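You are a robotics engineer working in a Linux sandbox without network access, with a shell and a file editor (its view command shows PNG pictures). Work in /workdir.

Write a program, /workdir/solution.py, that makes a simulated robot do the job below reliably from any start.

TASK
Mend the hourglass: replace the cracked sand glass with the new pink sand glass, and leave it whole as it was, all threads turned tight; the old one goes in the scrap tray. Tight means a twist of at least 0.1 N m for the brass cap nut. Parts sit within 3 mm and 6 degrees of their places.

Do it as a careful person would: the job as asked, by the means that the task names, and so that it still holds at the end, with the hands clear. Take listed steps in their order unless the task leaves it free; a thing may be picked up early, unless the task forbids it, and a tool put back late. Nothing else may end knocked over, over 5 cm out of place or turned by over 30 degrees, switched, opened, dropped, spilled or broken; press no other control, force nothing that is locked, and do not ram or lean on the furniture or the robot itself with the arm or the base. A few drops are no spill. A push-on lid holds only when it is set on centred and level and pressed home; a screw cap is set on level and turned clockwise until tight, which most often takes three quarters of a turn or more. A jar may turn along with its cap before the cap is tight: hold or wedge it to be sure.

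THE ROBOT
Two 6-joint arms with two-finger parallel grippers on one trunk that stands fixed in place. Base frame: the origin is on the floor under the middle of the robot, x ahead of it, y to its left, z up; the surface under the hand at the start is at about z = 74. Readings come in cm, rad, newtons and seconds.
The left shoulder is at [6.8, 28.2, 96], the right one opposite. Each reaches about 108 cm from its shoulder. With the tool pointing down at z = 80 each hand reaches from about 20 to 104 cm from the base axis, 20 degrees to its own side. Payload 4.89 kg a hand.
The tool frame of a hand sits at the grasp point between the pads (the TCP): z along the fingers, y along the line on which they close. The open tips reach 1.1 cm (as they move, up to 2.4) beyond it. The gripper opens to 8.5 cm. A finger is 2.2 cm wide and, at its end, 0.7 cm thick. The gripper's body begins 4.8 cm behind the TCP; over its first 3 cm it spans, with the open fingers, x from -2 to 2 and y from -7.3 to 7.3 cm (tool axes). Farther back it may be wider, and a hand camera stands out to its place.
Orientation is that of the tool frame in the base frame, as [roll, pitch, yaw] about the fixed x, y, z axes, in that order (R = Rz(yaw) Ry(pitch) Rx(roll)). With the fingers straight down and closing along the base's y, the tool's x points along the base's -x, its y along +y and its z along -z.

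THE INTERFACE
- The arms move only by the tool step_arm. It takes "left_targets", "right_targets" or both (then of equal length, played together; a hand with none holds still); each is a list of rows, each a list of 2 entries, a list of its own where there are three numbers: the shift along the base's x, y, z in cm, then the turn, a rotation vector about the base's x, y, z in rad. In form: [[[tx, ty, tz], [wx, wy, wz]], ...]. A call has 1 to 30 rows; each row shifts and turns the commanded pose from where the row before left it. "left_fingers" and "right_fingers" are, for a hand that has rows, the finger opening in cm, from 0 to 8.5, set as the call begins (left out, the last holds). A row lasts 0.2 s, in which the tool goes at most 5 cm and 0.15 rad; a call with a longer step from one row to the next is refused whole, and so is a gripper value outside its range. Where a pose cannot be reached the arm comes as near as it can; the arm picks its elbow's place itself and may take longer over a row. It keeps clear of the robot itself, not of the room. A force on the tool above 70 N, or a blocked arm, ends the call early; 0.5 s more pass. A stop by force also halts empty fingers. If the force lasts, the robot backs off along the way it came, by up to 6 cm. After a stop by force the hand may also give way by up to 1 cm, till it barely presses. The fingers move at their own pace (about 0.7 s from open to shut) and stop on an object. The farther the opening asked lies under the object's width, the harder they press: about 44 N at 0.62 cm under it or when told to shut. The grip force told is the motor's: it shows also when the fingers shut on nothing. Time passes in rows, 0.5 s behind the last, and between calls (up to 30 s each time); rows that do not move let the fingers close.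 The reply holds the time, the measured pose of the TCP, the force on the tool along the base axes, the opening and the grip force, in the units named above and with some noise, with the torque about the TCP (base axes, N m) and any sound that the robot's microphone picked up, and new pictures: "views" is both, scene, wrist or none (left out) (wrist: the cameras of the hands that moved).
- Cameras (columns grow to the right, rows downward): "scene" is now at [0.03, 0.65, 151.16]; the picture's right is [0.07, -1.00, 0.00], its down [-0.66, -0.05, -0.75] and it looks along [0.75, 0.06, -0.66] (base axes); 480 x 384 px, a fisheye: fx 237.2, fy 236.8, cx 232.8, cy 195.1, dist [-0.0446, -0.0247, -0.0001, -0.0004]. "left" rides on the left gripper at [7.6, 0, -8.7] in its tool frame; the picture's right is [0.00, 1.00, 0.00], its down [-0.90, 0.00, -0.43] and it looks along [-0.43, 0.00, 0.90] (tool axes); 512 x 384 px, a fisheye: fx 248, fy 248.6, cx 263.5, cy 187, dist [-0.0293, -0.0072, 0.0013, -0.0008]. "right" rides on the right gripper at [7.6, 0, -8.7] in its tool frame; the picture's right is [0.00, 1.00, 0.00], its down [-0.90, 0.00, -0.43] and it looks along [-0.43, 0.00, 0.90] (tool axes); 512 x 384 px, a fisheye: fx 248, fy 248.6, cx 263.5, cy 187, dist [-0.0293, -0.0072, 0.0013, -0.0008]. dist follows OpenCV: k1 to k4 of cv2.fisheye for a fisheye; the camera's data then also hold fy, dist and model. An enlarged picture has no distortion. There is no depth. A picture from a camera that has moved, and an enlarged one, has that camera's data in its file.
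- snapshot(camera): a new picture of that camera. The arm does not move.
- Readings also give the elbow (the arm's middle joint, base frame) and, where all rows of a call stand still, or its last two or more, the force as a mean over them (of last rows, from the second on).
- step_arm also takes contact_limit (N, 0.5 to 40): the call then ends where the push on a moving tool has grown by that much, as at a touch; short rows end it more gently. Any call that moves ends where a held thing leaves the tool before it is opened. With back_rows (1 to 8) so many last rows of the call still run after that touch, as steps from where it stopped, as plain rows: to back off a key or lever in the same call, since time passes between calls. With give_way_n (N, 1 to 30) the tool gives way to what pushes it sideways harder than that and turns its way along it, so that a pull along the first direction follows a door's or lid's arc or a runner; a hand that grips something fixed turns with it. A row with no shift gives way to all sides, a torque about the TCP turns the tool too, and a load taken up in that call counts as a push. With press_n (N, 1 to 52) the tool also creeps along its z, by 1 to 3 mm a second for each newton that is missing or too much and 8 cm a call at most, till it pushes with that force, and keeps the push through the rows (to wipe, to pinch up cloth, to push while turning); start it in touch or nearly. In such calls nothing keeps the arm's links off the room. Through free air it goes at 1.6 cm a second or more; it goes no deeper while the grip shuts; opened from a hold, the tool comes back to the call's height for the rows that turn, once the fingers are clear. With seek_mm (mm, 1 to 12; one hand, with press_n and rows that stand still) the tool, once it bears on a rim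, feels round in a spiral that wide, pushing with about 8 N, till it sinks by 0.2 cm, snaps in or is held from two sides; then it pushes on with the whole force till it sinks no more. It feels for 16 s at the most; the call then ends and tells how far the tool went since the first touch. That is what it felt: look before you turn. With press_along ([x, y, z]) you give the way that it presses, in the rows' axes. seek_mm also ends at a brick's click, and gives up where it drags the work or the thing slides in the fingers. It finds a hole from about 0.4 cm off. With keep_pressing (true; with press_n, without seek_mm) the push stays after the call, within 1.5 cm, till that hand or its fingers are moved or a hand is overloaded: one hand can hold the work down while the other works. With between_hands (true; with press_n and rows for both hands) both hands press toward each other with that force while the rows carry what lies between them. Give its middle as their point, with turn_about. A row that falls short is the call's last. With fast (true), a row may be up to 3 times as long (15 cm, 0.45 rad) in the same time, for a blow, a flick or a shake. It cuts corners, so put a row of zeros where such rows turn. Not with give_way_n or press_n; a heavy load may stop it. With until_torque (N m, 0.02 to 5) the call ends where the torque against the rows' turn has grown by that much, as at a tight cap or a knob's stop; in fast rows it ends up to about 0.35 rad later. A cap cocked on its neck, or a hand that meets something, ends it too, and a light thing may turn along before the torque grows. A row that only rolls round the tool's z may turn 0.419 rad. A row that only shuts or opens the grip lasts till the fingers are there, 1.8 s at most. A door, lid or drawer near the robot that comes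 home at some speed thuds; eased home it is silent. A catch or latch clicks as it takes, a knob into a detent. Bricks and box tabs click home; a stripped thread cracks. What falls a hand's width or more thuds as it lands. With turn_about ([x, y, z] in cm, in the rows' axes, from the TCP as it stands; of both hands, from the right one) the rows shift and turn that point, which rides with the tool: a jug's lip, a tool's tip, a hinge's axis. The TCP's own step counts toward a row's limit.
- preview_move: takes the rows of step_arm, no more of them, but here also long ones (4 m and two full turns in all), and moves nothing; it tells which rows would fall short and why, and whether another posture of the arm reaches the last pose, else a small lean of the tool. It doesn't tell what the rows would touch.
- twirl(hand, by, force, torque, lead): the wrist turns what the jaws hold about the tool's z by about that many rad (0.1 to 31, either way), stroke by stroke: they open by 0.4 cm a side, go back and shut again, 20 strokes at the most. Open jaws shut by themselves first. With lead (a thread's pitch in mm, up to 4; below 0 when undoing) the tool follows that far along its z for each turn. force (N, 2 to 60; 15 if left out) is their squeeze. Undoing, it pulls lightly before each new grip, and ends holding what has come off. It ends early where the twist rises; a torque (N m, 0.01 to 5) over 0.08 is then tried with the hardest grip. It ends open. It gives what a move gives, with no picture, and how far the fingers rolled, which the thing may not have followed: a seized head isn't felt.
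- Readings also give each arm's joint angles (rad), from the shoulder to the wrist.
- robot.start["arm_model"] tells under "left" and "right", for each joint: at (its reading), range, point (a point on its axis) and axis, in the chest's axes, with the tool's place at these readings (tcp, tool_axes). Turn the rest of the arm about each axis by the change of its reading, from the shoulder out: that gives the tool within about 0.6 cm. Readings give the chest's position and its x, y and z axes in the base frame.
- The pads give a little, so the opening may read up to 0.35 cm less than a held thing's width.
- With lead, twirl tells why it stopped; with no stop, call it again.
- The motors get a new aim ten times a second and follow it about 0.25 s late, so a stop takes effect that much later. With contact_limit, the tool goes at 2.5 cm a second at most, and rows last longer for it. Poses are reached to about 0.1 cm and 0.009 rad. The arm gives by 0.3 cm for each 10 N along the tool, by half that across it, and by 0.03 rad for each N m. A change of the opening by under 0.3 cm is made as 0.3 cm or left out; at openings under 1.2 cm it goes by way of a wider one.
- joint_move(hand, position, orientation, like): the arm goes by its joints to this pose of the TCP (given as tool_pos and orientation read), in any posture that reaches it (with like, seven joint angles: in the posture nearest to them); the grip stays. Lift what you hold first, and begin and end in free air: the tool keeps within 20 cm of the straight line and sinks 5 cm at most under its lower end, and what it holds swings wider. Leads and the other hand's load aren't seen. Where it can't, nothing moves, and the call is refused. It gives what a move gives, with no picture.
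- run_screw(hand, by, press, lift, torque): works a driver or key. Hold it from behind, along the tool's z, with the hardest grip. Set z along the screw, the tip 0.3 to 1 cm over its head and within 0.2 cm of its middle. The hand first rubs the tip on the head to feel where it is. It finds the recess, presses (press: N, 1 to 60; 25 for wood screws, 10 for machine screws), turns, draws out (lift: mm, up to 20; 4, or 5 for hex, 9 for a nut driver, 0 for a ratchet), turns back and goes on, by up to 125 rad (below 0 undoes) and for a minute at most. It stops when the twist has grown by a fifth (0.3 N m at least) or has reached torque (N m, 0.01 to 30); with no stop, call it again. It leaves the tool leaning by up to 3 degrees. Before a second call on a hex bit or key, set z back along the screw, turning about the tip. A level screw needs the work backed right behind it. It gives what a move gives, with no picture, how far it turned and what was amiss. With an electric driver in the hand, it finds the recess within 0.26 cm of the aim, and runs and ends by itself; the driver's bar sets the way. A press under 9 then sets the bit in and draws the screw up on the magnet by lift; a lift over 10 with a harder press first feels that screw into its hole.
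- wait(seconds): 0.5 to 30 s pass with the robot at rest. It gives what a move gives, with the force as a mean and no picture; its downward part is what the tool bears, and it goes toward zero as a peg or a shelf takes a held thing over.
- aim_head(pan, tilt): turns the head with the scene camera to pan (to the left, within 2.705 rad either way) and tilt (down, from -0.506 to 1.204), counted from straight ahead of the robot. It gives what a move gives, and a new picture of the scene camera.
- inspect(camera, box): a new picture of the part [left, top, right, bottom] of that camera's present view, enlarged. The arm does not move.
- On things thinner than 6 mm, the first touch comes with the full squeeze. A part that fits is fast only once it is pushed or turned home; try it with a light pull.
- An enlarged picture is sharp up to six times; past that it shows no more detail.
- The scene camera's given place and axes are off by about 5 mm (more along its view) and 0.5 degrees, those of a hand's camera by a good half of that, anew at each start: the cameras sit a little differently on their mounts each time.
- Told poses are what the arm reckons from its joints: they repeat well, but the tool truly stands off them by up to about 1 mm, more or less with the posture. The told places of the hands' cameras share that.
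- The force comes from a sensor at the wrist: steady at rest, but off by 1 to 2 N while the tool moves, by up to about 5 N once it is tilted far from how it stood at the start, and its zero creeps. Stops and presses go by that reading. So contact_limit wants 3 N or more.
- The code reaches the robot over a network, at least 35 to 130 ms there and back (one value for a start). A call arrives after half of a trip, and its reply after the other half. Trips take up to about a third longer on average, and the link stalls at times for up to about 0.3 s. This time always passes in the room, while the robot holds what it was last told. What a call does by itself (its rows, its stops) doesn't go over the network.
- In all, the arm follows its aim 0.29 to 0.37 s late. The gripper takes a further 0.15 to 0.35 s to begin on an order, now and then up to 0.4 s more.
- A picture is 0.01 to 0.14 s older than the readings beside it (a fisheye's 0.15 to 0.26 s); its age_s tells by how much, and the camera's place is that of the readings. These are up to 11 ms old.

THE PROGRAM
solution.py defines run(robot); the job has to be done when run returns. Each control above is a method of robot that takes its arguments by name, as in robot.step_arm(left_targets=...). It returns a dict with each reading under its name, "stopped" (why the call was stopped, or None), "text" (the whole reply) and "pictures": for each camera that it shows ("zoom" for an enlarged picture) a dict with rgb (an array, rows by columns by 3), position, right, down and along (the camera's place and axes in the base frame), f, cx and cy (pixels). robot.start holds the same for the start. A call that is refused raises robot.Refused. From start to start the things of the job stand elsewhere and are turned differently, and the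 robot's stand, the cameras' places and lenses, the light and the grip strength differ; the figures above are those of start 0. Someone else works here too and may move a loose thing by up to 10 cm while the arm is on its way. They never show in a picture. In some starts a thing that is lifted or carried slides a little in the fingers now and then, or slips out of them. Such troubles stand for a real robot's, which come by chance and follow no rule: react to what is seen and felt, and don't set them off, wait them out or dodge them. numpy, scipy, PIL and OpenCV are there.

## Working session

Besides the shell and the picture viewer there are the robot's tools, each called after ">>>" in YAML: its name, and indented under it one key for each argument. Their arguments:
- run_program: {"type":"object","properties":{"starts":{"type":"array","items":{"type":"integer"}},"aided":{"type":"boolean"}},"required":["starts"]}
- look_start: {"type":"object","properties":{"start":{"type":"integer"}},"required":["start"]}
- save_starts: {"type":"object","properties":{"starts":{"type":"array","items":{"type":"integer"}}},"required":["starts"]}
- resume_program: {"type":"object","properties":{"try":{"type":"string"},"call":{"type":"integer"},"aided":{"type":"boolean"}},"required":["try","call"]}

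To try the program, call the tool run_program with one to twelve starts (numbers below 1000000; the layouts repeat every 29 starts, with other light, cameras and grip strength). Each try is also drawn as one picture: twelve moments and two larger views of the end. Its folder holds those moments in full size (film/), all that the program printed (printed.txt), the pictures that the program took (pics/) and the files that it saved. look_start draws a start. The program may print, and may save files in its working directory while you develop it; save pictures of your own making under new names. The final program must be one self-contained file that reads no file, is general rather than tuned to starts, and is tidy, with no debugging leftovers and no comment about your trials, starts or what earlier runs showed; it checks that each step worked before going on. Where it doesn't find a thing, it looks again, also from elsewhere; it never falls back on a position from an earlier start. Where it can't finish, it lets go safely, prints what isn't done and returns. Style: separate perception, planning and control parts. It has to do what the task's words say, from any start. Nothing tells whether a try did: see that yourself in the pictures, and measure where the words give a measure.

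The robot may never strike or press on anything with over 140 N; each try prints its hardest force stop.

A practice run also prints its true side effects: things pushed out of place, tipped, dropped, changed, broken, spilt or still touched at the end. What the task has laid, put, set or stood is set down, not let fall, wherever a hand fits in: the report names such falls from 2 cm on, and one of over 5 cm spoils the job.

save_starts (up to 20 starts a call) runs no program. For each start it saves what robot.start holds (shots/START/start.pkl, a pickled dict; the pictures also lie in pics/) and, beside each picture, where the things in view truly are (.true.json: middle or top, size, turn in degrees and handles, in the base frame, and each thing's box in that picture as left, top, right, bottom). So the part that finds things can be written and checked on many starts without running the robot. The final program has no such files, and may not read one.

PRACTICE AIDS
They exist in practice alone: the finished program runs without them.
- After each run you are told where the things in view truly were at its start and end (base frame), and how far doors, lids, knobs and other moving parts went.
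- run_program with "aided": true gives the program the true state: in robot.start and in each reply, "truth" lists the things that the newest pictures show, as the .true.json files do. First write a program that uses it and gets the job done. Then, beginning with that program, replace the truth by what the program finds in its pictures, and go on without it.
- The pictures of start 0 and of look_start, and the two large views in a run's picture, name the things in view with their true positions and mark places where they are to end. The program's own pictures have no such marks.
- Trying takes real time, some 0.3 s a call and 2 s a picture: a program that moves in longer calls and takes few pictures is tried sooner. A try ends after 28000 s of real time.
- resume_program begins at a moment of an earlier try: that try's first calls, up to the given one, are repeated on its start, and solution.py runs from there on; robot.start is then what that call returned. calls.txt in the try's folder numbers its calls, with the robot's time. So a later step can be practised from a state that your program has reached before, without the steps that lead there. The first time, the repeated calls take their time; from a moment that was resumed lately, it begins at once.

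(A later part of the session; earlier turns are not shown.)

>>> run_program:
  starts: [116,117,118,119,126]
  aided: true

```text
start 116: the program ran to its end; ended at 1562 s after 900 calls; force stops 0; side effects: none; picture: runs/051_start116/film.png
truly, at the start (base frame, cm): hourglass frame middle [82.2, 6.3, 83.2], turned -92.0 degrees; pink sand glass middle [88.6, 19.1, 81.2], turned -92.0 degrees; hourglass end plate middle [82.1, 6.3, 90.7], turned -92.0 degrees; brass cap nut middle [79.7, 2.4, 91.9], turned -92.0 degrees; cracked sand glass middle [82.2, 6.3, 83.0], turned -92.0 degrees; scrap tray top [84.4, -13.8, 75.1], turned -92.0 degrees
truly, at the end (base frame, cm): hourglass frame middle [82.1, 6.6, 83.2], turned -92.0 degrees; pink sand glass middle [82.1, 6.6, 83.0], turned -137.0 degrees; hourglass end plate middle [82.1, 6.5, 90.7], turned -92.0 degrees; brass cap nut middle [86.8, 6.4, 91.9], turned 144.0 degrees; brass cap nut middle [79.9, 10.7, 91.9], turned 152.0 degrees; brass cap nut middle [79.6, 2.6, 91.9], turned 166.0 degrees; cracked sand glass middle [83.1, -14.3, 81.6], turned -130.0 degrees; scrap tray top [84.4, -13.8, 75.1], turned -92.0 degrees
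Trouble in 'put the pink glass in': the pink glass has slid in the fingers.
The hourglass is mended.

start 117: the program ran to its end; ended at 1605 s after 985 calls; force stops 0; side effects: none; picture: runs/051_start117/film.png
truly, at the start (base frame, cm): hourglass frame middle [86.6, 10.3, 83.2], turned -89.0 degrees; pink sand glass middle [92.3, 23.4, 81.2], turned -89.0 degrees; hourglass end plate middle [86.6, 10.3, 90.7], turned -89.0 degrees; brass cap nut middle [91.3, 10.4, 91.9], turned -89.0 degrees; brass cap nut middle [84.2, 14.3, 91.9], turned -89.0 degrees; brass cap nut middle [84.3, 6.2, 91.9], turned -89.0 degrees; cracked sand glass middle [86.6, 10.3, 83.0], turned -89.0 degrees; scrap tray top [90.0, -9.6, 75.1], turned -89.0 degrees
truly, at the end (base frame, cm): hourglass frame middle [86.7, 10.4, 83.2], turned -88.0 degrees; pink sand glass middle [86.7, 10.5, 83.0], turned -132.0 degrees; hourglass end plate middle [86.8, 10.5, 90.7], turned -88.0 degrees; brass cap nut middle [91.4, 10.6, 91.9], turned 141.0 degrees; brass cap nut middle [84.2, 14.4, 91.9], turned 165.0 degrees; brass cap nut middle [84.4, 6.3, 91.9], turned -173.0 degrees; cracked sand glass middle [88.8, -10.3, 81.6], turned -124.0 degrees; scrap tray top [90.2, -9.6, 75.1], turned -89.0 degrees
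Trouble in 'put the pink glass in': the pink glass has left the fingers.
The hourglass is mended.

start 118: the program ran to its end; ended at 1616 s after 937 calls; force stops 0; side effects: none; picture: runs/051_start118/film.png
truly, at the start (base frame, cm): hourglass frame middle [82.4, -3.0, 83.2], turned -93.0 degrees; pink sand glass middle [89.0, 9.7, 81.2], turned -93.0 degrees; hourglass end plate middle [82.4, -3.0, 90.7], turned -93.0 degrees; brass cap nut middle [80.2, 1.2, 91.9], turned -93.0 degrees; brass cap nut middle [79.8, -6.9, 91.9], turned -93.0 degrees; cracked sand glass middle [82.4, -3.0, 83.0], turned -93.0 degrees; scrap tray top [84.3, -23.1, 75.1], turned -93.0 degrees
truly, at the end (base frame, cm): hourglass frame middle [82.4, -2.9, 83.2], turned -93.0 degrees; pink sand glass middle [82.4, -2.9, 83.0], turned -137.0 degrees; hourglass end plate middle [82.4, -2.8, 90.7], turned -93.0 degrees; brass cap nut middle [87.1, -3.2, 91.9], turned 150.0 degrees; brass cap nut middle [80.3, 1.3, 91.9], turned 148.0 degrees; brass cap nut middle [79.9, -6.8, 91.9], turned 153.0 degrees; cracked sand glass middle [82.7, -23.5, 81.6], turned -136.0 degrees; scrap tray top [84.3, -23.1, 75.1], turned -93.0 degrees
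Trouble in 'put the pink glass in': the pink glass has slid in the fingers.
The hourglass is mended.

start 119: the program ran to its end; ended at 895 s after 542 calls; force stops 0; side effects: none; picture: runs/051_start119/film.png
truly, at the start (base frame, cm): hourglass frame middle [86.8, 8.9, 83.2], turned -88.0 degrees; pink sand glass middle [92.5, 22.1, 81.2], turned -88.0 degrees; hourglass end plate middle [86.8, 8.9, 90.7], turned -88.0 degrees; brass cap nut middle [91.5, 9.0, 91.9], turned -88.0 degrees; brass cap nut middle [84.4, 12.9, 91.9], turned -88.0 degrees; cracked sand glass middle [86.8, 8.9, 83.0], turned -88.0 degrees; scrap tray top [90.4, -11.0, 75.1], turned -88.0 degrees
truly, at the end (base frame, cm): hourglass frame middle [67.9, 3.7, 82.5], turned -80.0 degrees; pink sand glass middle [92.5, 22.1, 81.2], turned -88.0 degrees; hourglass end plate middle [65.9, -29.5, 75.7], turned -92.0 degrees; brass cap nut middle [72.0, 36.1, 75.0], turned -151.0 degrees; brass cap nut middle [71.9, 29.0, 75.0], turned -163.0 degrees; brass cap nut middle [72.5, 22.1, 75.0], turned -162.0 degrees; cracked sand glass middle [67.9, 3.7, 82.3], turned -80.0 degrees; scrap tray top [90.4, -11.0, 75.1], turned -88.0 degrees
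Trouble in 'take the end plate off': the end plate found no footing.
Not done: take the end plate off, put the cracked glass in the tray, put the pink glass in, put the end plate on, screw nut 1 tight, screw nut 2 tight, screw nut 3 tight, put the hourglass back, clear the hands.

start 126: the program ran to its end; ended at 1489 s after 849 calls; force stops 0; side effects: none; picture: runs/051_start126/film.png
truly, at the start (base frame, cm): hourglass frame middle [86.5, 10.4, 83.2], turned -91.0 degrees; pink sand glass middle [92.8, 23.3, 81.2], turned -91.0 degrees; hourglass end plate middle [86.5, 10.4, 90.7], turned -91.0 degrees; brass cap nut middle [91.2, 10.3, 91.9], turned -91.0 degrees; brass cap nut middle [84.3, 14.6, 91.9], turned -91.0 degrees; cracked sand glass middle [86.5, 10.4, 83.0], turned -91.0 degrees; scrap tray top [89.0, -9.6, 75.1], turned -91.0 degrees
truly, at the end (base frame, cm): hourglass frame middle [86.5, 10.3, 83.2], turned -91.0 degrees; pink sand glass middle [86.5, 10.4, 83.0], turned -141.0 degrees; hourglass end plate middle [86.5, 10.4, 90.7], turned -91.0 degrees; brass cap nut middle [91.2, 10.2, 91.9], turned 170.0 degrees; brass cap nut middle [84.3, 14.5, 91.9], turned 163.0 degrees; brass cap nut middle [84.1, 6.3, 91.9], turned 165.0 degrees; cracked sand glass middle [87.4, -10.3, 81.6], turned -129.0 degrees; scrap tray top [89.0, -9.6, 75.1], turned -91.0 degrees
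The hourglass is mended.
```

```bash
cd /workdir; awk '/STEP take the end plate off/{f=1} f' runs/051_start119/log.txt | grep -v "preview\|ZOOM" | awk '!/FIT/ || ($0 ~ /s=0\.[3-9]/)' | sed -E 's/^   T .*\| (plate[^|]*)\|.*/   T \1/' | cut -c1-200 | head -60
```

```text
== STEP take the end plate off 598.3
[347] travel.cross.go r t=625.3 p=[67.97, 3.81, 99.01] tilt=[-1. -2.] q6=-0.178 F=[0.1, 0.4, 0.3] Mz=0.04 w=8.53 g=0.0  
[348] find.travel.go r t=626.7 p=[67.99, 3.72, 97.23] tilt=[ 1. -1.] q6=-0.169 F=[-0.2, 0.0, 0.4] Mz=0.02 w=8.53 g=0.0  
   T plate [67.9, 3.7, 90.0] -80.0 0 
   FIT base [68.    3.74 73.25] yaw 9.6 tilt 0.0 d=[ 0.01 -0.01 -0.  ] s=0.60 err= w=8.53 base:0.41 knob:0.59 plate:0.73 post2:0.15 stud0:0.55 stud1:0.57 stud2:0.52
[352] travel.cross.go r t=629.9 p=[67.97, 3.71, 96.51] tilt=[ 1. -1.] q6=-0.18 F=[0.1, 0.4, 0.4] Mz=0.01 w=3.64 g=0.0  
[353] take_out.take.go r t=630.8 p=[68.05, 3.72, 96.53] tilt=[1. 7.] q6=-0.175 F=[-0.3, 0.2, 0.1] Mz=0.02 w=3.64 g=0.1  
[354] take_out.take.go r t=633.1 p=[68.0, 3.75, 92.76] tilt=[-1. -2.] q6=-0.171 F=[0.5, 0.6, 0.7] Mz=0.02 w=3.64 g=0.2  
[355] take.close_on.set_fingers r t=634.6 p=[68.0, 3.75, 92.76] tilt=[ 1. -4.] q6=-0.171 F=[0.4, 0.6, 0.5] Mz=0.03 w=2.09 g=28.1  
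[356] take_out.rise.go r t=636.9 p=[67.98, 3.74, 96.46] tilt=[-1. -2.] q6=-0.171 F=[0.9, 0.5, -1.6] Mz=-0.02 w=2.09 g=27.9  
   T plate [67.9, 3.7, 93.7] -80.0 0 
   FIT plate [67.95  3.74 93.13] yaw 9.7 tilt 0.3 d=[-0.03  0.01 -0.77] s=0.65 err= w=2.09 hole1:0.56 hole2:0.76 knob:0.46 plate:0.75
   HOLD end plate shift [0.03 0.05 0.76] turn [ 0.08  0.28 -0.15] at [0.03 0.05 2.52]
[360] travel.cross.go r t=639.3 p=[67.99, 3.73, 97.43] tilt=[-1. -2.] q6=-0.171 F=[0.2, -0.1, -0.7] Mz=0.0 w=2.09 g=28.2  
[361] travel.cross.go r t=642.2 p=[67.97, -16.49, 97.42] tilt=[2. 1.] q6=-0.197 F=[0.2, 0.5, -0.9] Mz=-0.01 w=2.09 g=28.1  
[362] set_down.travel.go r t=647.8 p=[68.02, -16.46, 85.42] tilt=[ 0. -1.] q6=-0.206 F=[0.1, 0.2, -0.9] Mz=0.02 w=2.09 g=27.2  
[363] set_down.travel.go r t=650.5 p=[68.07, -16.6, 80.46] tilt=[0. 9.] q6=-0.202 F=[-0.8, 1.1, -0.6] Mz=0.02 w=2.09 g=27.6  
   T plate [68.0, -16.6, 77.7] -91.0 1 
   FIT plate [ 68.06 -16.53  77.06] yaw -1.8 tilt 0.6 d=[ 0.04  0.   -0.07] s=0.57 err= w=2.09 hole1:0.57 hole2:0.54 knob:0.46 plate:0.64
   FIT plate [ 68.06 -16.53  77.06] yaw -1.8 tilt 0.6 d=[ 0.04  0.   -0.07] s=0.57 err= w=2.09 hole1:0.58 hole2:0.54 knob:0.45 plate:0.64
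   HOLD end plate shift [-0.02 -0.    0.02] turn [-0.18  0.04 -2.73] at [0.01 0.04 2.55]
[366] park.set_down.go r t=652.7 p=[68.08, -16.48, 80.0] tilt=[ 0. -0.] q6=-0.206 F=[0.5, -0.5, -1.5] Mz=0.02 w=2.09 g=27.4  
[367] set_down.lower.go r t=655.8 p=[67.94, -16.5, 78.74] tilt=[7. 1.] q6=-0.197 F=[-0.3, 0.6, -1.0] Mz=0.02 w=2.09 g=27.6  
[368] travel.cross.go r t=656.9 p=[67.91, -16.49, 80.72] tilt=[7. 1.] q6=-0.197 F=[0.2, -0.1, -1.1] Mz=0.0 w=2.09 g=27.4  
[369] travel.cross.go r t=657.8 p=[68.02, -16.6, 80.78] tilt=[7. 1.] q6=-0.206 F=[0.1, 0.1, -0.6] Mz=-0.01 w=2.09 g=27.5  
   T plate [67.9, -16.6, 78.0] -91.0 1 
   FIT plate [ 68.03 -16.56  77.36] yaw -1.2 tilt 0.2 d=[ 0.02  0.   -0.07] s=0.56 err= w=2.09 hole1:0.58 hole2:0.50 knob:0.46 plate:0.63
   FIT plate [ 68.04 -16.55  77.36] yaw -1.2 tilt 0.3 d=[ 0.02  0.   -0.07] s=0.55 err= w=2.09 hole1:0.59 hole2:0.50 knob:0.46 plate:0.62
   HOLD end plate shift [ 0.01 -0.    0.  ] turn [-0.02 -0.03 -0.04] at [0.02 0.04 2.55]
[372] park.set_down.go r t=660.4 p=[68.01, -16.47, 80.08] tilt=[-1. -8.] q6=-0.194 F=[0.0, 0.3, -1.1] Mz=0.01 w=2.09 g=27.8  
[373] set_down.lower.go r t=663.5 p=[68.07, -16.57, 78.65] tilt=[7. 1.] q6=-0.208 F=[0.0, -0.3, -0.9] Mz=0.03 w=2.09 g=27.0  
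[374] travel.cross.go r t=664.6 p=[68.08, -16.68, 80.67] tilt=[7. 1.] q6=-0.208 F=[-0.4, 0.8, -1.6] Mz=0.0 w=2.09 g=27.5  
[375] travel.cross.go r t=665.5 p=[67.95, -16.47, 80.61] tilt=[-2.  1.] q6=-0.197 F=[0.1, 0.2, -0.7] Mz=0.0 w=2.09 g=28.2  
   T plate [67.9, -16.5, 77.9] -91.0 0 
   FIT plate [ 67.95 -16.45  77.27] yaw -1.7 tilt 0.3 d=[ 0.04 -0.02  0.01] s=0.57 err= w=2.09 hole1:0.60 hole2:0.52 knob:0.45 plate:0.64
   FIT plate [ 67.95 -16.45  77.27] yaw -1.7 tilt 0.3 d=[ 0.04 -0.02  0.01] s=0.57 err= w=2.09 hole1:0.61 hole2:0.52 knob:0.44 plate:0.64
   HOLD end plate shift [-0.  0.  0.] turn [ 0.02  0.03 -0.02] at [0.01 0.04 2.55]
[378] park.set_down.go r t=667.9 p=[68.06, -16.51, 80.01] tilt=[7. 1.] q6=-0.197 F=[-0.1, -0.6, -1.1] Mz=0.01 w=2.09 g=28.2  
[379] set_down.lower.go r t=671.0 p=[68.02, -16.57, 78.72] tilt=[7. 1.] q6=-0.208 F=[0.9, 0.6, -0.6] Mz=0.02 w=2.09 g=27.3  
TB set_down < park < take_plate_off < st
PRINT Trouble in 'take the end plate off': the end plate found no footing.
[380] free_fingers.set_fingers l t=672.4 p=[46.06, 38.04, 109.98] tilt=[ 2. -6.] q6=-0.25 F=[0.0, -0.3, -0.1] Mz=0.01 w=3.6 g=0.0  
== STEP take the end plate off 672.4
   T plate [67.9, -16.6, 76.0] -91.0 1 
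   FIT plate [ 68.   -16.56  75.42] yaw -1.1 tilt 0.3 d=[-0.01 -0.03  0.05] s=0.57 err= w=2.09 hole1:0.60 hole2:0.50 knob:0.46 plate:0.64
   FIT plate [ 68.   -16.56  75.42] yaw -1.1 tilt 0.2 d=[-0.01 -0.03  0.05] s=0.57 err= w=2.09 hole1:0.60 hole2:0.50 knob:0.46 plate:0.64
   HOLD end plate shift [ 0.01 -0.01 -0.01] turn [-0.18 -0.01 -0.09] at [0.03 0.03 2.55]
[383] travel.cross.go r t=675.1 p=[68.0, -16.6, 84.51] tilt=[7. 1.] q6=-0.208 F=[-0.4, -0.2, -1.2] Mz=-0.01 w=2.09 g=27.7  
[384] travel.cross.go r t=676.4 p=[63.02, -16.42, 84.39] tilt=[ 1. -7.] q6=-0.215 F=[0.7, 0.1, -0.9] Mz=0.02 w=2.09 g=27.3  
[385] set_down.travel.go r t=678.7 p=[63.06, -16.5, 80.45] tilt=[ 9. -8.] q6=-0.208 F=[0.1, 0.3, -0.1] Mz=0.04 w=2.09 g=27.4  
   T plate [63.0, -16.5, 77.7] -90.0 1 
   FIT plate [ 63.05 -16.53  77.13] yaw 0.1 tilt 0.4 d=[ 0.01 -0.03  0.02] s=0.59 err= w=2.09 hole1:0.61 hole2:0.55 knob:0.47 plate:0.66
   FIT plate [ 63.05 -16.53  77.13] yaw 0.0 tilt 0.4 d=[ 0.01 -0.03  0.02] s=0.59 err= w=2.09 hole1:0.61 hole2:0.55 knob:0.47 plate:0.66
   HOLD end plate shift [-0.    0.    0.01] turn [ 0.08  0.   -0.  ] at [0.02 0.04 2.55]
[388] park.set_down.go r t=681.0 p=[62.99, -16.53, 80.02] tilt=[9. 2.] q6=-0.22 F=[0.2, 0.3, -0.5] Mz=0.02 w=2.09 g=27.8  
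[389] set_down.lower.go r t=684.1 p=[63.01, -16.52, 78.71] tilt=[-1.  1.] q6=-0.22 F=[0.5, 0.1, -0.5] Mz=0.01 w=2.09 g=26.8  
[390] travel.cross.go r t=685.2 p=[63.01, -16.54, 80.67] tilt=[1. 2.] q6=-0.22 F=[-0.4, 0.4, -1.2] Mz=-0.01 w=2.09 g=27.2  
[391] travel.cross.go r t=686.1 p=[63.01, -16.52, 80.76] tilt=[-1. -8.] q6=-0.208 F=[0.4, 1.0, -1.7] Mz=-0.01 w=2.09 g=27.7  
   T plate [62.9, -16.5, 78.0] -90.0 0 
   FIT plate [ 62.98 -16.53  77.39] yaw 0.0 tilt 0.4 d=[ 0.01 -0.01 -0.02] s=0.59 err= w=2.09 hole1:0.63 hole2:0.56 knob:0.45 plate:0.66
```

```bash
cd /workdir && for s in 116 118; do awk '/STEP put the pink glass in/{f=1} /STEP put the end plate on/{exit} f' runs/051_start$s/log.txt | grep "HOLD\|PRINT\|STEP\|^   T \|close_on" | sed -E 's/^   T .*(pink[^|]*)\|.*/   T \1/' | cut -c1-170 | head -32; echo; done
```

```text
== STEP put the pink glass in 685.5
   T pink [88.6, 19.1, 81.2] -92.0 0 
[402] take.close_on.set_fingers l t=705.6 p=[88.34, 19.13, 85.89] tilt=[289. -80.] q6=-0.169 F=[-0.8, 0.0, 1.0] Mz=0.0 w=4.72 g=14.8  
   T pink [88.6, 19.1, 82.2] -92.0 0 
   HOLD pink glass shift [-0.01 -0.1  -0.03] turn [-0.4  -0.04  0.19] at [-0.   -0.05  1.12]
   T pink [63.2, 6.2, 98.7] -131.0 0 
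   T pink [63.2, 6.2, 98.7] -131.0 0 
   HOLD pink glass shift [ 0.02 -0.01 -0.  ] turn [-0.07 -0.14  0.15] at [ 0.01 -0.06  1.12]
   T pink [63.4, 6.3, 98.5] -131.0 3 
   T pink [63.4, 6.3, 98.5] -131.0 3 
   HOLD pink glass shift [0.16 0.01 0.19] turn [-3.48 -0.48  1.09] at [ 0.17 -0.05  1.31]
PRINT Trouble in 'put the pink glass in': the pink glass has slid in the fingers.
== STEP put the pink glass in 748.6
   T pink [63.4, 6.3, 98.5] -131.0 3 
   HOLD pink glass shift [0. 0. 0.] turn [-0.06  0.03 -0.02] at [ 0.17 -0.05  1.31]
   T pink [61.0, 25.1, 81.7] -93.0 0 
   HOLD pink glass shift [-0.03  0.    0.02] turn [-0.09  0.12 -0.01] at [ 0.15 -0.05  1.33]
   T pink [61.0, 25.1, 80.5] -93.0 0 
   T pink [61.0, 25.1, 80.5] -93.0 0 
[442] take.close_on.set_fingers l t=800.3 p=[60.68, 25.18, 85.21] tilt=[289. -83.] q6=-0.258 F=[-0.8, 0.2, 0.9] Mz=-0.03 w=4.72 g=17.8  
   T pink [61.0, 25.1, 82.2] -93.0 0 
   HOLD pink glass shift [-0.06 -0.02  0.01] turn [ 0.01  0.14 -0.09] at [-0.06 -0.06  1.19]
   T pink [63.1, 6.1, 98.8] -131.0 1 
   T pink [63.1, 6.1, 98.8] -131.0 1 
   HOLD pink glass shift [ 0.06 -0.01 -0.04] turn [ 0.04 -0.36  0.1 ] at [-0.01 -0.07  1.16]
   T pink [63.0, 6.0, 98.5] -130.0 4 
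   T pink [63.0, 6.0, 98.5] -130.0 4 
   HOLD pink glass shift [ 0.13 -0.03  0.18] turn [ 3.13 -0.31 -1.07] at [ 0.12 -0.1   1.34]
   T pink [63.2, 6.0, 82.3] -131.0 0 
   T pink [63.2, 6.0, 82.3] -131.0 0 

== STEP put the pink glass in 718.6
   T pink [89.0, 9.7, 81.2] -93.0 0 
   T pink [89.0, 9.7, 81.2] -93.0 0 
[410] take.close_on.set_fingers l t=743.0 p=[88.78, 9.98, 85.89] tilt=[ 284. -114.] q6=-0.157 F=[-0.8, 0.0, 1.5] Mz=0.02 w=4.77 g=11.2  
   T pink [89.1, 9.8, 82.1] -93.0 1 
   HOLD pink glass shift [-0.04  0.15  0.02] turn [ 0.51  0.05 -0.25] at [-0.01  0.12  1.15]
   T pink [62.2, -0.5, 98.8] -140.0 0 
   T pink [62.2, -0.5, 98.8] -140.0 0 
   HOLD pink glass shift [ 0.01 -0.01  0.  ] turn [-0.07 -0.05 -0.01] at [-0.    0.11  1.16]
   T pink [62.2, -0.5, 98.5] -141.0 2 
   T pink [62.2, -0.5, 98.5] -141.0 2 
   HOLD pink glass shift [ 0.11 -0.02  0.23] turn [ 1.75 -0.52 -0.65] at [0.11 0.09 1.38]
   T pink [62.1, -0.4, 98.7] -142.0 3 
   T pink [62.1, -0.4, 98.7] -142.0 3 
   HOLD pink glass shift [ 0.03 -0.01  0.08] turn [ 2.89  0.15 -0.93] at [0.14 0.08 1.46]
PRINT Trouble in 'put the pink glass in': the pink glass has slid in the fingers.
== STEP put the pink glass in 802.5
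   T pink [62.1, -0.4, 98.7] -142.0 3 
   HOLD pink glass shift [ 0. -0. -0.] turn [ 0.   -0.01 -0.04] at [0.14 0.08 1.46]
   T pink [46.9, -11.5, 81.8] -127.0 1 
   HOLD pink glass shift [-0.06  0.01  0.04] turn [ 0.03  0.4  -0.06] at [0.08 0.09 1.5 ]
   T pink [46.8, -11.6, 80.5] -127.0 0 
   T pink [46.8, -11.6, 80.5] -127.0 0 
[467] take.close_on.set_fingers l t=833.2 p=[46.7, -11.18, 85.2] tilt=[ 183. -240.] q6=-0.223 F=[-1.3, 0.5, 0.7] Mz=0.04 w=4.74 g=12.5  
   T pink [46.9, -11.6, 82.2] -127.0 1 
   HOLD pink glass shift [-0.12  0.14  0.06] turn [ 0.51  0.13 -0.29] at [-0.13  0.11  1.21]
   T pink [62.2, -0.5, 98.5] -142.0 3 
   T pink [62.2, -0.5, 98.5] -142.0 3 
   HOLD pink glass shift [ 0.15 -0.02  0.22] turn [ 2.53 -0.57 -0.84] at [0.02 0.09 1.44]
   T pink [62.3, -0.5, 82.3] -142.0 0 
   T pink [62.3, -0.5, 82.3] -142.0 0 
```

```bash
cd /workdir && ls runs | tail -12 && grep -n "== STEP" runs/051_start119/log.txt | head -30 && cat dev/seg.sh && wc -l src/*.py
```

```text
050_start121
050_start122
050_start123
050_start124
050_start125
050_start126
050_start127
051_start116
051_start117
051_start118
051_start119
051_start126
1:== STEP find the things 0
13:== STEP choose a place to work 3.6
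20:== STEP bring the hourglass near 32.6
99:== STEP check the left camera 113.1
131:== STEP take nut 1 off 129.8
238:== STEP take nut 2 off 283.9
352:== STEP take nut 3 off 420.8
462:== STEP check the right camera 550.6
506:== STEP take the end plate off 598.3
554:== STEP take the end plate off 672.4
591:== STEP take the end plate off 700.1
628:== STEP take the end plate off 728.6
665:== STEP take the end plate off 756.8
702:== STEP take the end plate off 785.2
739:== STEP take the end plate off 813.4
776:== STEP take the end plate off 841.6
813:== STEP let go safely 869.4
#!/bin/bash
# seg.sh RUN from to [n]
awk -v a="$2" -v b="$3" '$0~a{f=1} f&&$0~b{exit} f' runs/$1/log.txt | awk '!/FIT/ || ($0 ~ /s=0\.[4-9]/)' | grep -v -E "preview|ZOOM" | sed -E 's/frame \[[^|]*\| pink[^|]*\| plate[^|]*\|//; s/\| cracked.*//; s/err= //; s/ Mz=[-0-9.]*//; s/ nut:[0-9.]*$//; s/stopped in row/row/' | awk '!/^   T / || $0!=t {print} /^   T /{t=$0}' | cut -c1-165 | head -${4:-70}
   99 src/a_geometry.py
  110 src/b_shapes.py
  157 src/c_vision.py
  400 src/d_finding.py
  181 src/e_planning.py
  172 src/f_control.py
  422 src/g_skills.py
  324 src/h_job.py
 1865 total
```

```bash
cd /workdir && cat src/h_job.py
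```

```text
# ---------------------------------------------------------------------------
# The job
# ---------------------------------------------------------------------------

AXIS_DOUBT = np.array([0.1, 0.1, 0.0, 0.0, 0.0, 0.0])
STROKE = 5.6            # of the wrist, between two grips
PRESS = 0.46            # the arm gives this much under about 8 N
SEATED = 0.08           # N m
TIGHT = (0.22, 0.2, 0.18, 0.17, 0.16, 0.15, 0.14, 0.14, 0.13, 0.13)     # N m, all well over the 0.1 that is asked
FAINT = 0.2             # a fit that will do for a nut in the shade of the fingers
ATTEMPTS = 8


class Mending(Workshop):
    """The steps of the job. Each starts from what is known of the scene, so that it can be tried again."""

    def __init__(self, robot):
        super().__init__(robot)
        self.work_place = self.home = self.carrier = None

    # Before and after

    def survey(self):
        scene = self.scene
        for hand in (self.left, self.right):
            hand.go(REST[hand.name], 4.0, OPEN)
        for shift in ([0, 0, 0], [8, 0, 0], [5, 15, 0], [5, -15, 0]):
            centre = at_height(TABLE_MIDDLE + shift, scene.board_level)
            view = self.head.look(centre, TABLE_RADIUS)
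            fits = {part: spot(view, part, centre, 32.0, [scene.board_level]) for part in scene.loose()}
            scene.tray = spot_tray(view, centre, TABLE_RADIUS)
            if all(fits.values()) and scene.tray:
                break
        else:
            raise Trouble("the hourglass, the pink glass and the tray are not all to be seen")
        for part, fit in fits.items():
            part.rest_at(fit.pose, [scene.board_level])
        scene.table = bare_table(view, TABLE_MIDDLE, TABLE_RADIUS)
        self.carrier = min(self.left, self.right, key=lambda hand: span(scene.frame.pose.place - hand.root))

    def choose_work_place(self):
        """A bare spot near the hourglass in easy reach of both arms, whose height a fingertip then feels."""
        scene, hand = self.scene, self.left
        place = free_spot(scene.table, scene.frame.pose.place, scene.frame.radius + 3.5,
                          [(part.pose.place, 18.0) for part in scene.loose()] + self.bad_spots,
                          [(self.left.root, EASY_REACH), (self.right.root, EASY_REACH)])
        over = Pose(place + UP * (FINGER_REACH + 2.0), FINGERS_DOWN)
        self.travel(hand, over, 1.5)
        if not hand.go(over.shifted(UP * -4.0), 0.14, touch=4):
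            self.bad_spots.append((place, 5.0))
            raise Trouble("the table is not where it should be")
        scene.set_table_level(hand.pose.place[2] - FINGER_REACH)
        self.work_place = at_height(place, scene.table_level)
        hand.rise(3.0)

    def bring_hourglass_near(self):
        """Where it stands, no arm can come down upright on all three nuts."""
        hand, frame = self.carrier, self.scene.frame
        if not hand.calibrated:
            self.calibrate(hand)
            self.home = frame.pose
        self.fetch(hand, frame)
        self.set_down(hand, Pose(self.work_place), hand.pose.axes)

    def put_hourglass_back(self):
        hand, scene = self.carrier, self.scene
        if not hand.part:
            scene.tray = self.look_for_tray()
        place = clear_of(self.home.place, scene.tray.place, span(TRAY_SIZE) / 2 + scene.frame.radius + 0.5)
        self.fetch(hand, scene.frame, place)
        self.set_down(hand, Pose(place, self.home.axes), hand.pose.axes, keyed=True)

    # The nuts

    def look_at_nut(self, nut):
        """From over its stud. Returns how high the nut is over its seat, or None if it is not there."""
        hand, scene, last = self.left, self.scene, nut.pose
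        self.find(hand, scene.frame,
                  lambda frame: grasp(NUT_GRIP, scene.seat(nut, frame), FINGERS_DOWN).shifted(UP * 4.0), NUT_GRIP.open)
        nut.pose = seat = scene.seat(nut)
        raised = nut_height(self.view_of(hand, nut, 1.0), nut, seat)
        if raised is None:
            nut.pose = last if nut.state == ASTRAY else seat
        else:
            nut.pose = seat.shifted(UP * (raised if raised > 0.1 else 0.0))
        scene.note(nut, ASTRAY if raised is None else MOUNTED)
        return raised

    def come_onto_nut(self, nut, roll):
        """Goes down round a nut on its stud, with the wrist wound to a roll. Returns whether it is there."""
        hand = self.left
        if nut.state in (RESTING, HELD) or self.look_at_nut(nut) is None:
            return False
        hand.wind(roll)
        if hand.go(grasp(NUT_GRIP, nut.pose, levelled(hand.pose.axes)), 0.5, touch=4):
            raise Trouble("the fingers came down on the nut")
        return True

    def regrip(self, nut, roll):
        """Opens the fingers, winds the wrist to a roll and moves onto the nut, which drags the frame along a little."""
        hand = self.left
        if hand.opening < NUT_GRIP.open - 0.3:
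            hand.set_fingers(NUT_GRIP.open)
        if abs(roll - hand.roll) > 0.05:
            hand.wind(roll)
        view = self.view_of(hand, nut)
        fit = track(view, nut) or spot(view, nut, nut.pose.place, 0.8, [nut.pose.place[2]]) or track(view, nut, FAINT)
        if not fit:
            raise Trouble("the nut is not between the fingers")
        frame = self.scene.frame
        frame.pose = frame.pose.shifted(at_height(fit.pose.place - self.scene.seat(nut).place, 0.0))
        nut.rest_at(fit.pose)
        hand.settle(grasp(NUT_GRIP, nut.pose, levelled(hand.pose.axes)))

    def stroke(self, nut, angle, **options):
        """Turns the gripped nut clockwise, following its thread. Returns whether the twist rose."""
        start = self.left.roll
        stopped = self.left.swing(angle, -PITCH * angle / TURN, **options)
        nut.pose = nut.pose.shifted(-UP * PITCH * (self.left.roll - start) / TURN)
        return stopped

    def turns_home(self, nut):
        """The angle that is left between a nut and its seat."""
        return (nut.pose.place[2] - self.scene.seat(nut).place[2]) / PITCH * TURN

    def unscrew(self, nut):
        """With the fingers round a nut, undoes it until it yields to a light pull."""
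        hand = self.left
        views = [self.view_of(hand, nut)]
        hand.wind(STROKE / 2)
        calibrate(views + [self.view_of(hand, nut)], nut, AXIS_DOUBT)
        for count in range(12):
            self.regrip(nut, STROKE / 2)
            if count == 0:
                self.close_on(hand, nut, NUT_GRIP, hardest=True)
                self.stroke(nut, -0.6, pace=0.1)
            self.close_on(hand, nut, NUT_GRIP)
            self.stroke(nut, -STROKE / 2 - hand.roll)
            if self.turns_home(nut) > THREAD / PITCH * TURN:
                nut.pose = Pose(at_height(nut.pose.place, self.scene.seat(nut).place[2] + THREAD))
                start = hand.pose
                if not hand.rise(0.5, 0.05, touch=3):
                    nut.pose = nut.pose.shifted(hand.pose.place - start.place)
                    break
        else:
            raise Trouble("a nut does not come off")
        self.note_taken(hand, nut)
        hand.rise(1.6, 0.5)
        hand.wind(0.0)
        self.check_hold(hand)

    def take_nut_off(self, nut):
        scene = self.scene
        if self.come_onto_nut(nut, STROKE / 2 - np.pi):
            self.unscrew(nut)
        else:
            self.fetch(self.left, nut)
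        self.park(self.left, scene.frame.pose.place + [3.0, 32.0 - 6.7 * scene.nuts.index(nut), 0.0])

    def start_nut(self, nut):
        """Sets a nut on its stud and gives it half a turn, after which a light pull must not lift it."""
        hand = self.left
        self.fetch(hand, nut)
        self.mend_hold(hand)
        for _ in range(3):
            self.insert(hand, THREAD, THREAD + 0.7, 4.0)
            nut.pose = Pose(at_height((hand.pose @ hand.hold).place, self.scene.seat(nut).place[2] + THREAD))
            hand.rise(-0.08)
            self.stroke(nut, STROKE / 2 - hand.roll, about=nut.pose.place)
            if hand.rise(0.6, 0.05, touch=3):
                break
            hand.rise(2.0)
        else:
            raise Trouble("a nut does not catch its thread")
        hand.part = None
        self.scene.note(nut, MOUNTED)
        hand.set_fingers(NUT_GRIP.open)
        hand.settle(grasp(NUT_GRIP, nut.pose, levelled(hand.pose.axes)))

    def twist_to(self, nut, aim):
        """Turns a nut slowly through one knurl, or until its twist has reached an aim. Returns the twist reached.

        The hand presses down, so that the frame does not turn along on the table.
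        """
        hand = self.left
        self.regrip(nut, -1.5)
        hand.rise(PRESS / 2)
        idle = hand.felt_twist(3)
        self.close_on(hand, nut, NUT_GRIP, hardest=True)
        hand.rise(-PRESS)
        if hand.swing(0.56, pace=0.019, until_torque=max(0.03, aim + idle - hand.felt_twist(1))):
            hand.swing(0.03)
            reached = aim
        else:
            reached = hand.felt_twist(3) - idle
        hand.set_fingers(NUT_GRIP.open)
        return reached

    def tighten(self, nut):
        """If a nut bears on the plate, turns it as tight as the fingers can. Returns whether that is tight enough."""
        best = self.twist_to(nut, SEATED)
        for aim in TIGHT if best >= SEATED else ():
            if best < aim:
                best = max(best, self.twist_to(nut, aim))
        return best >= min(TIGHT)

    def put_nut_on(self, nut):
        hand = self.left
        if not self.come_onto_nut(nut, -STROKE / 2):
            self.start_nut(nut)
        for _ in range(14):
            self.regrip(nut, -STROKE / 2)
            self.close_on(hand, nut, NUT_GRIP)
            left = max(self.turns_home(nut), 0.0)
            stopped = self.stroke(nut, min(left + 1.0, STROKE), pace=0.15 if left < STROKE + 1.5 else 0.41,
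                                  until_torque=0.06)
            nut.pose = nut.pose.shifted(UP * max(-self.turns_home(nut), 0.0) * PITCH / TURN)
            if (stopped or left + 1.0 < STROKE) and self.tighten(nut):
                break
        else:
            raise Trouble("a nut does not get tight")
        hand.rise(4.0)
        raised = self.look_at_nut(nut)
        if raised is None or raised > 0.22:
            self.take_nut_off(nut)
            raise Trouble("a nut has not come down on the plate")

    # The plate

    def take_plate_off(self):
        self.take_out(self.right, self.scene.plate)
        self.park(self.right, self.scene.frame.pose.place + [0.0, -20.0, 0.0])

    def put_plate_on(self):
        hand, plate = self.right, self.scene.plate
        self.take_out(hand, plate)
        self.mend_hold(hand)
        self.insert(hand, 0.0, 2.4, 3.8, aside=8.0)
        self.let_go(hand, MOUNTED)
        self.look_at_frame(hand)

    # The glasses

    def scrap_old_glass(self):
        hand, scene, glass = self.right, self.scene, self.scene.old_glass
        self.take_out(hand, glass)
        for _ in range(3):
            before = scene.tray.place
            axes = pointing(hand.outward(before), GLASS_GRIP.lean)
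            vantage = setting(hand.hold, Pose(before + UP * 13.0 - 9.0 * heading(hand.outward(before))), axes)
            self.travel(hand, hand.drawn_in(vantage))
            scene.tray = spot_tray(hand.look(circle(before, 20.0)), before, 24.0) or self.look_for_tray()
            if span(scene.tray.place - before) < 3.0:
                break
        goal = hand.first_in_reach(setting(hand.hold, Pose(place), axes) for place in tray_spots(scene.tray, hand.root))
        self.set_down(hand, goal @ hand.hold, axes)
        scene.tray = self.look_for_tray()
        if not scene.in_tray(glass.pose.place):
            raise Trouble("the cracked glass is not in the tray")

    def put_new_glass_in(self):
        hand, glass = self.left, self.scene.new_glass
        self.take_out(hand, glass)
        self.mend_hold(hand)
        self.insert(hand, 0.0, 1.3, STUD_TOP - GLASS_SEAT + 1.2)
        self.let_go(hand, MOUNTED, 10.0)
        if not self.is_in_frame(hand, glass) or np.linalg.norm(glass.pose.place - self.scene.seat(glass).place) > 0.45:
            raise Trouble("the pink glass does not sit in its ring")

    # The course of the work

    def steps(self):
        nuts = list(enumerate(self.scene.nuts, 1))
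        return [("find the things", self.survey),
                ("choose a place to work", self.choose_work_place),
                ("bring the hourglass near", self.bring_hourglass_near),
                ("check the left camera", self.calibrate, self.left),
                *((f"take nut {number} off", self.take_nut_off, nut) for number, nut in nuts),
                ("check the right camera", self.calibrate, self.right),
                ("take the end plate off", self.take_plate_off),
                ("put the cracked glass in the tray", self.scrap_old_glass),
                ("put the pink glass in", self.put_new_glass_in),
                ("put the end plate on", self.put_plate_on),
                *((f"screw nut {number} tight", self.put_nut_on, nut) for number, nut in nuts),
                ("put the hourglass back", self.put_hourglass_back),
                ("clear the hands", self.clear_hands)]

    def free_fingers(self):
        """Opens fingers that carry nothing, so that they can rise from whatever is between them."""
        for hand in (self.left, self.right):
            if not hand.part and hand.opening < GLASS_GRIP.open - 0.3:
                hand.set_fingers(3.6 if hand.opening < 3.9 else GLASS_GRIP.open)

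    def clear_hands(self):
        for hand in sorted((self.left, self.right), key=lambda hand: hand.part is None):
            if hand.part:
                self.lay_aside(hand)
            self.withdraw(hand)

    def attempt(self, name, step, *arguments):
        """Runs a step until it works, from a new look each time. Returns whether it did."""
        for count in range(ATTEMPTS):
            try:
                if count:
                    self.free_fingers()
                step(*arguments)
                return True
            except (Trouble, ArithmeticError, ValueError, cv2.error) as trouble:
                print(f"Trouble in '{name}': {trouble}.")
        return False


def run(robot):
    job = Mending(robot)
    steps = job.steps()
    for number, step in enumerate(steps):
        if not job.attempt(*step):
            if number:
                job.attempt("let go safely", job.clear_hands)
            print(f"Not done: {', '.join(name for name, *_ in steps[number:])}.")
            return
    print("The hourglass is mended.")
```

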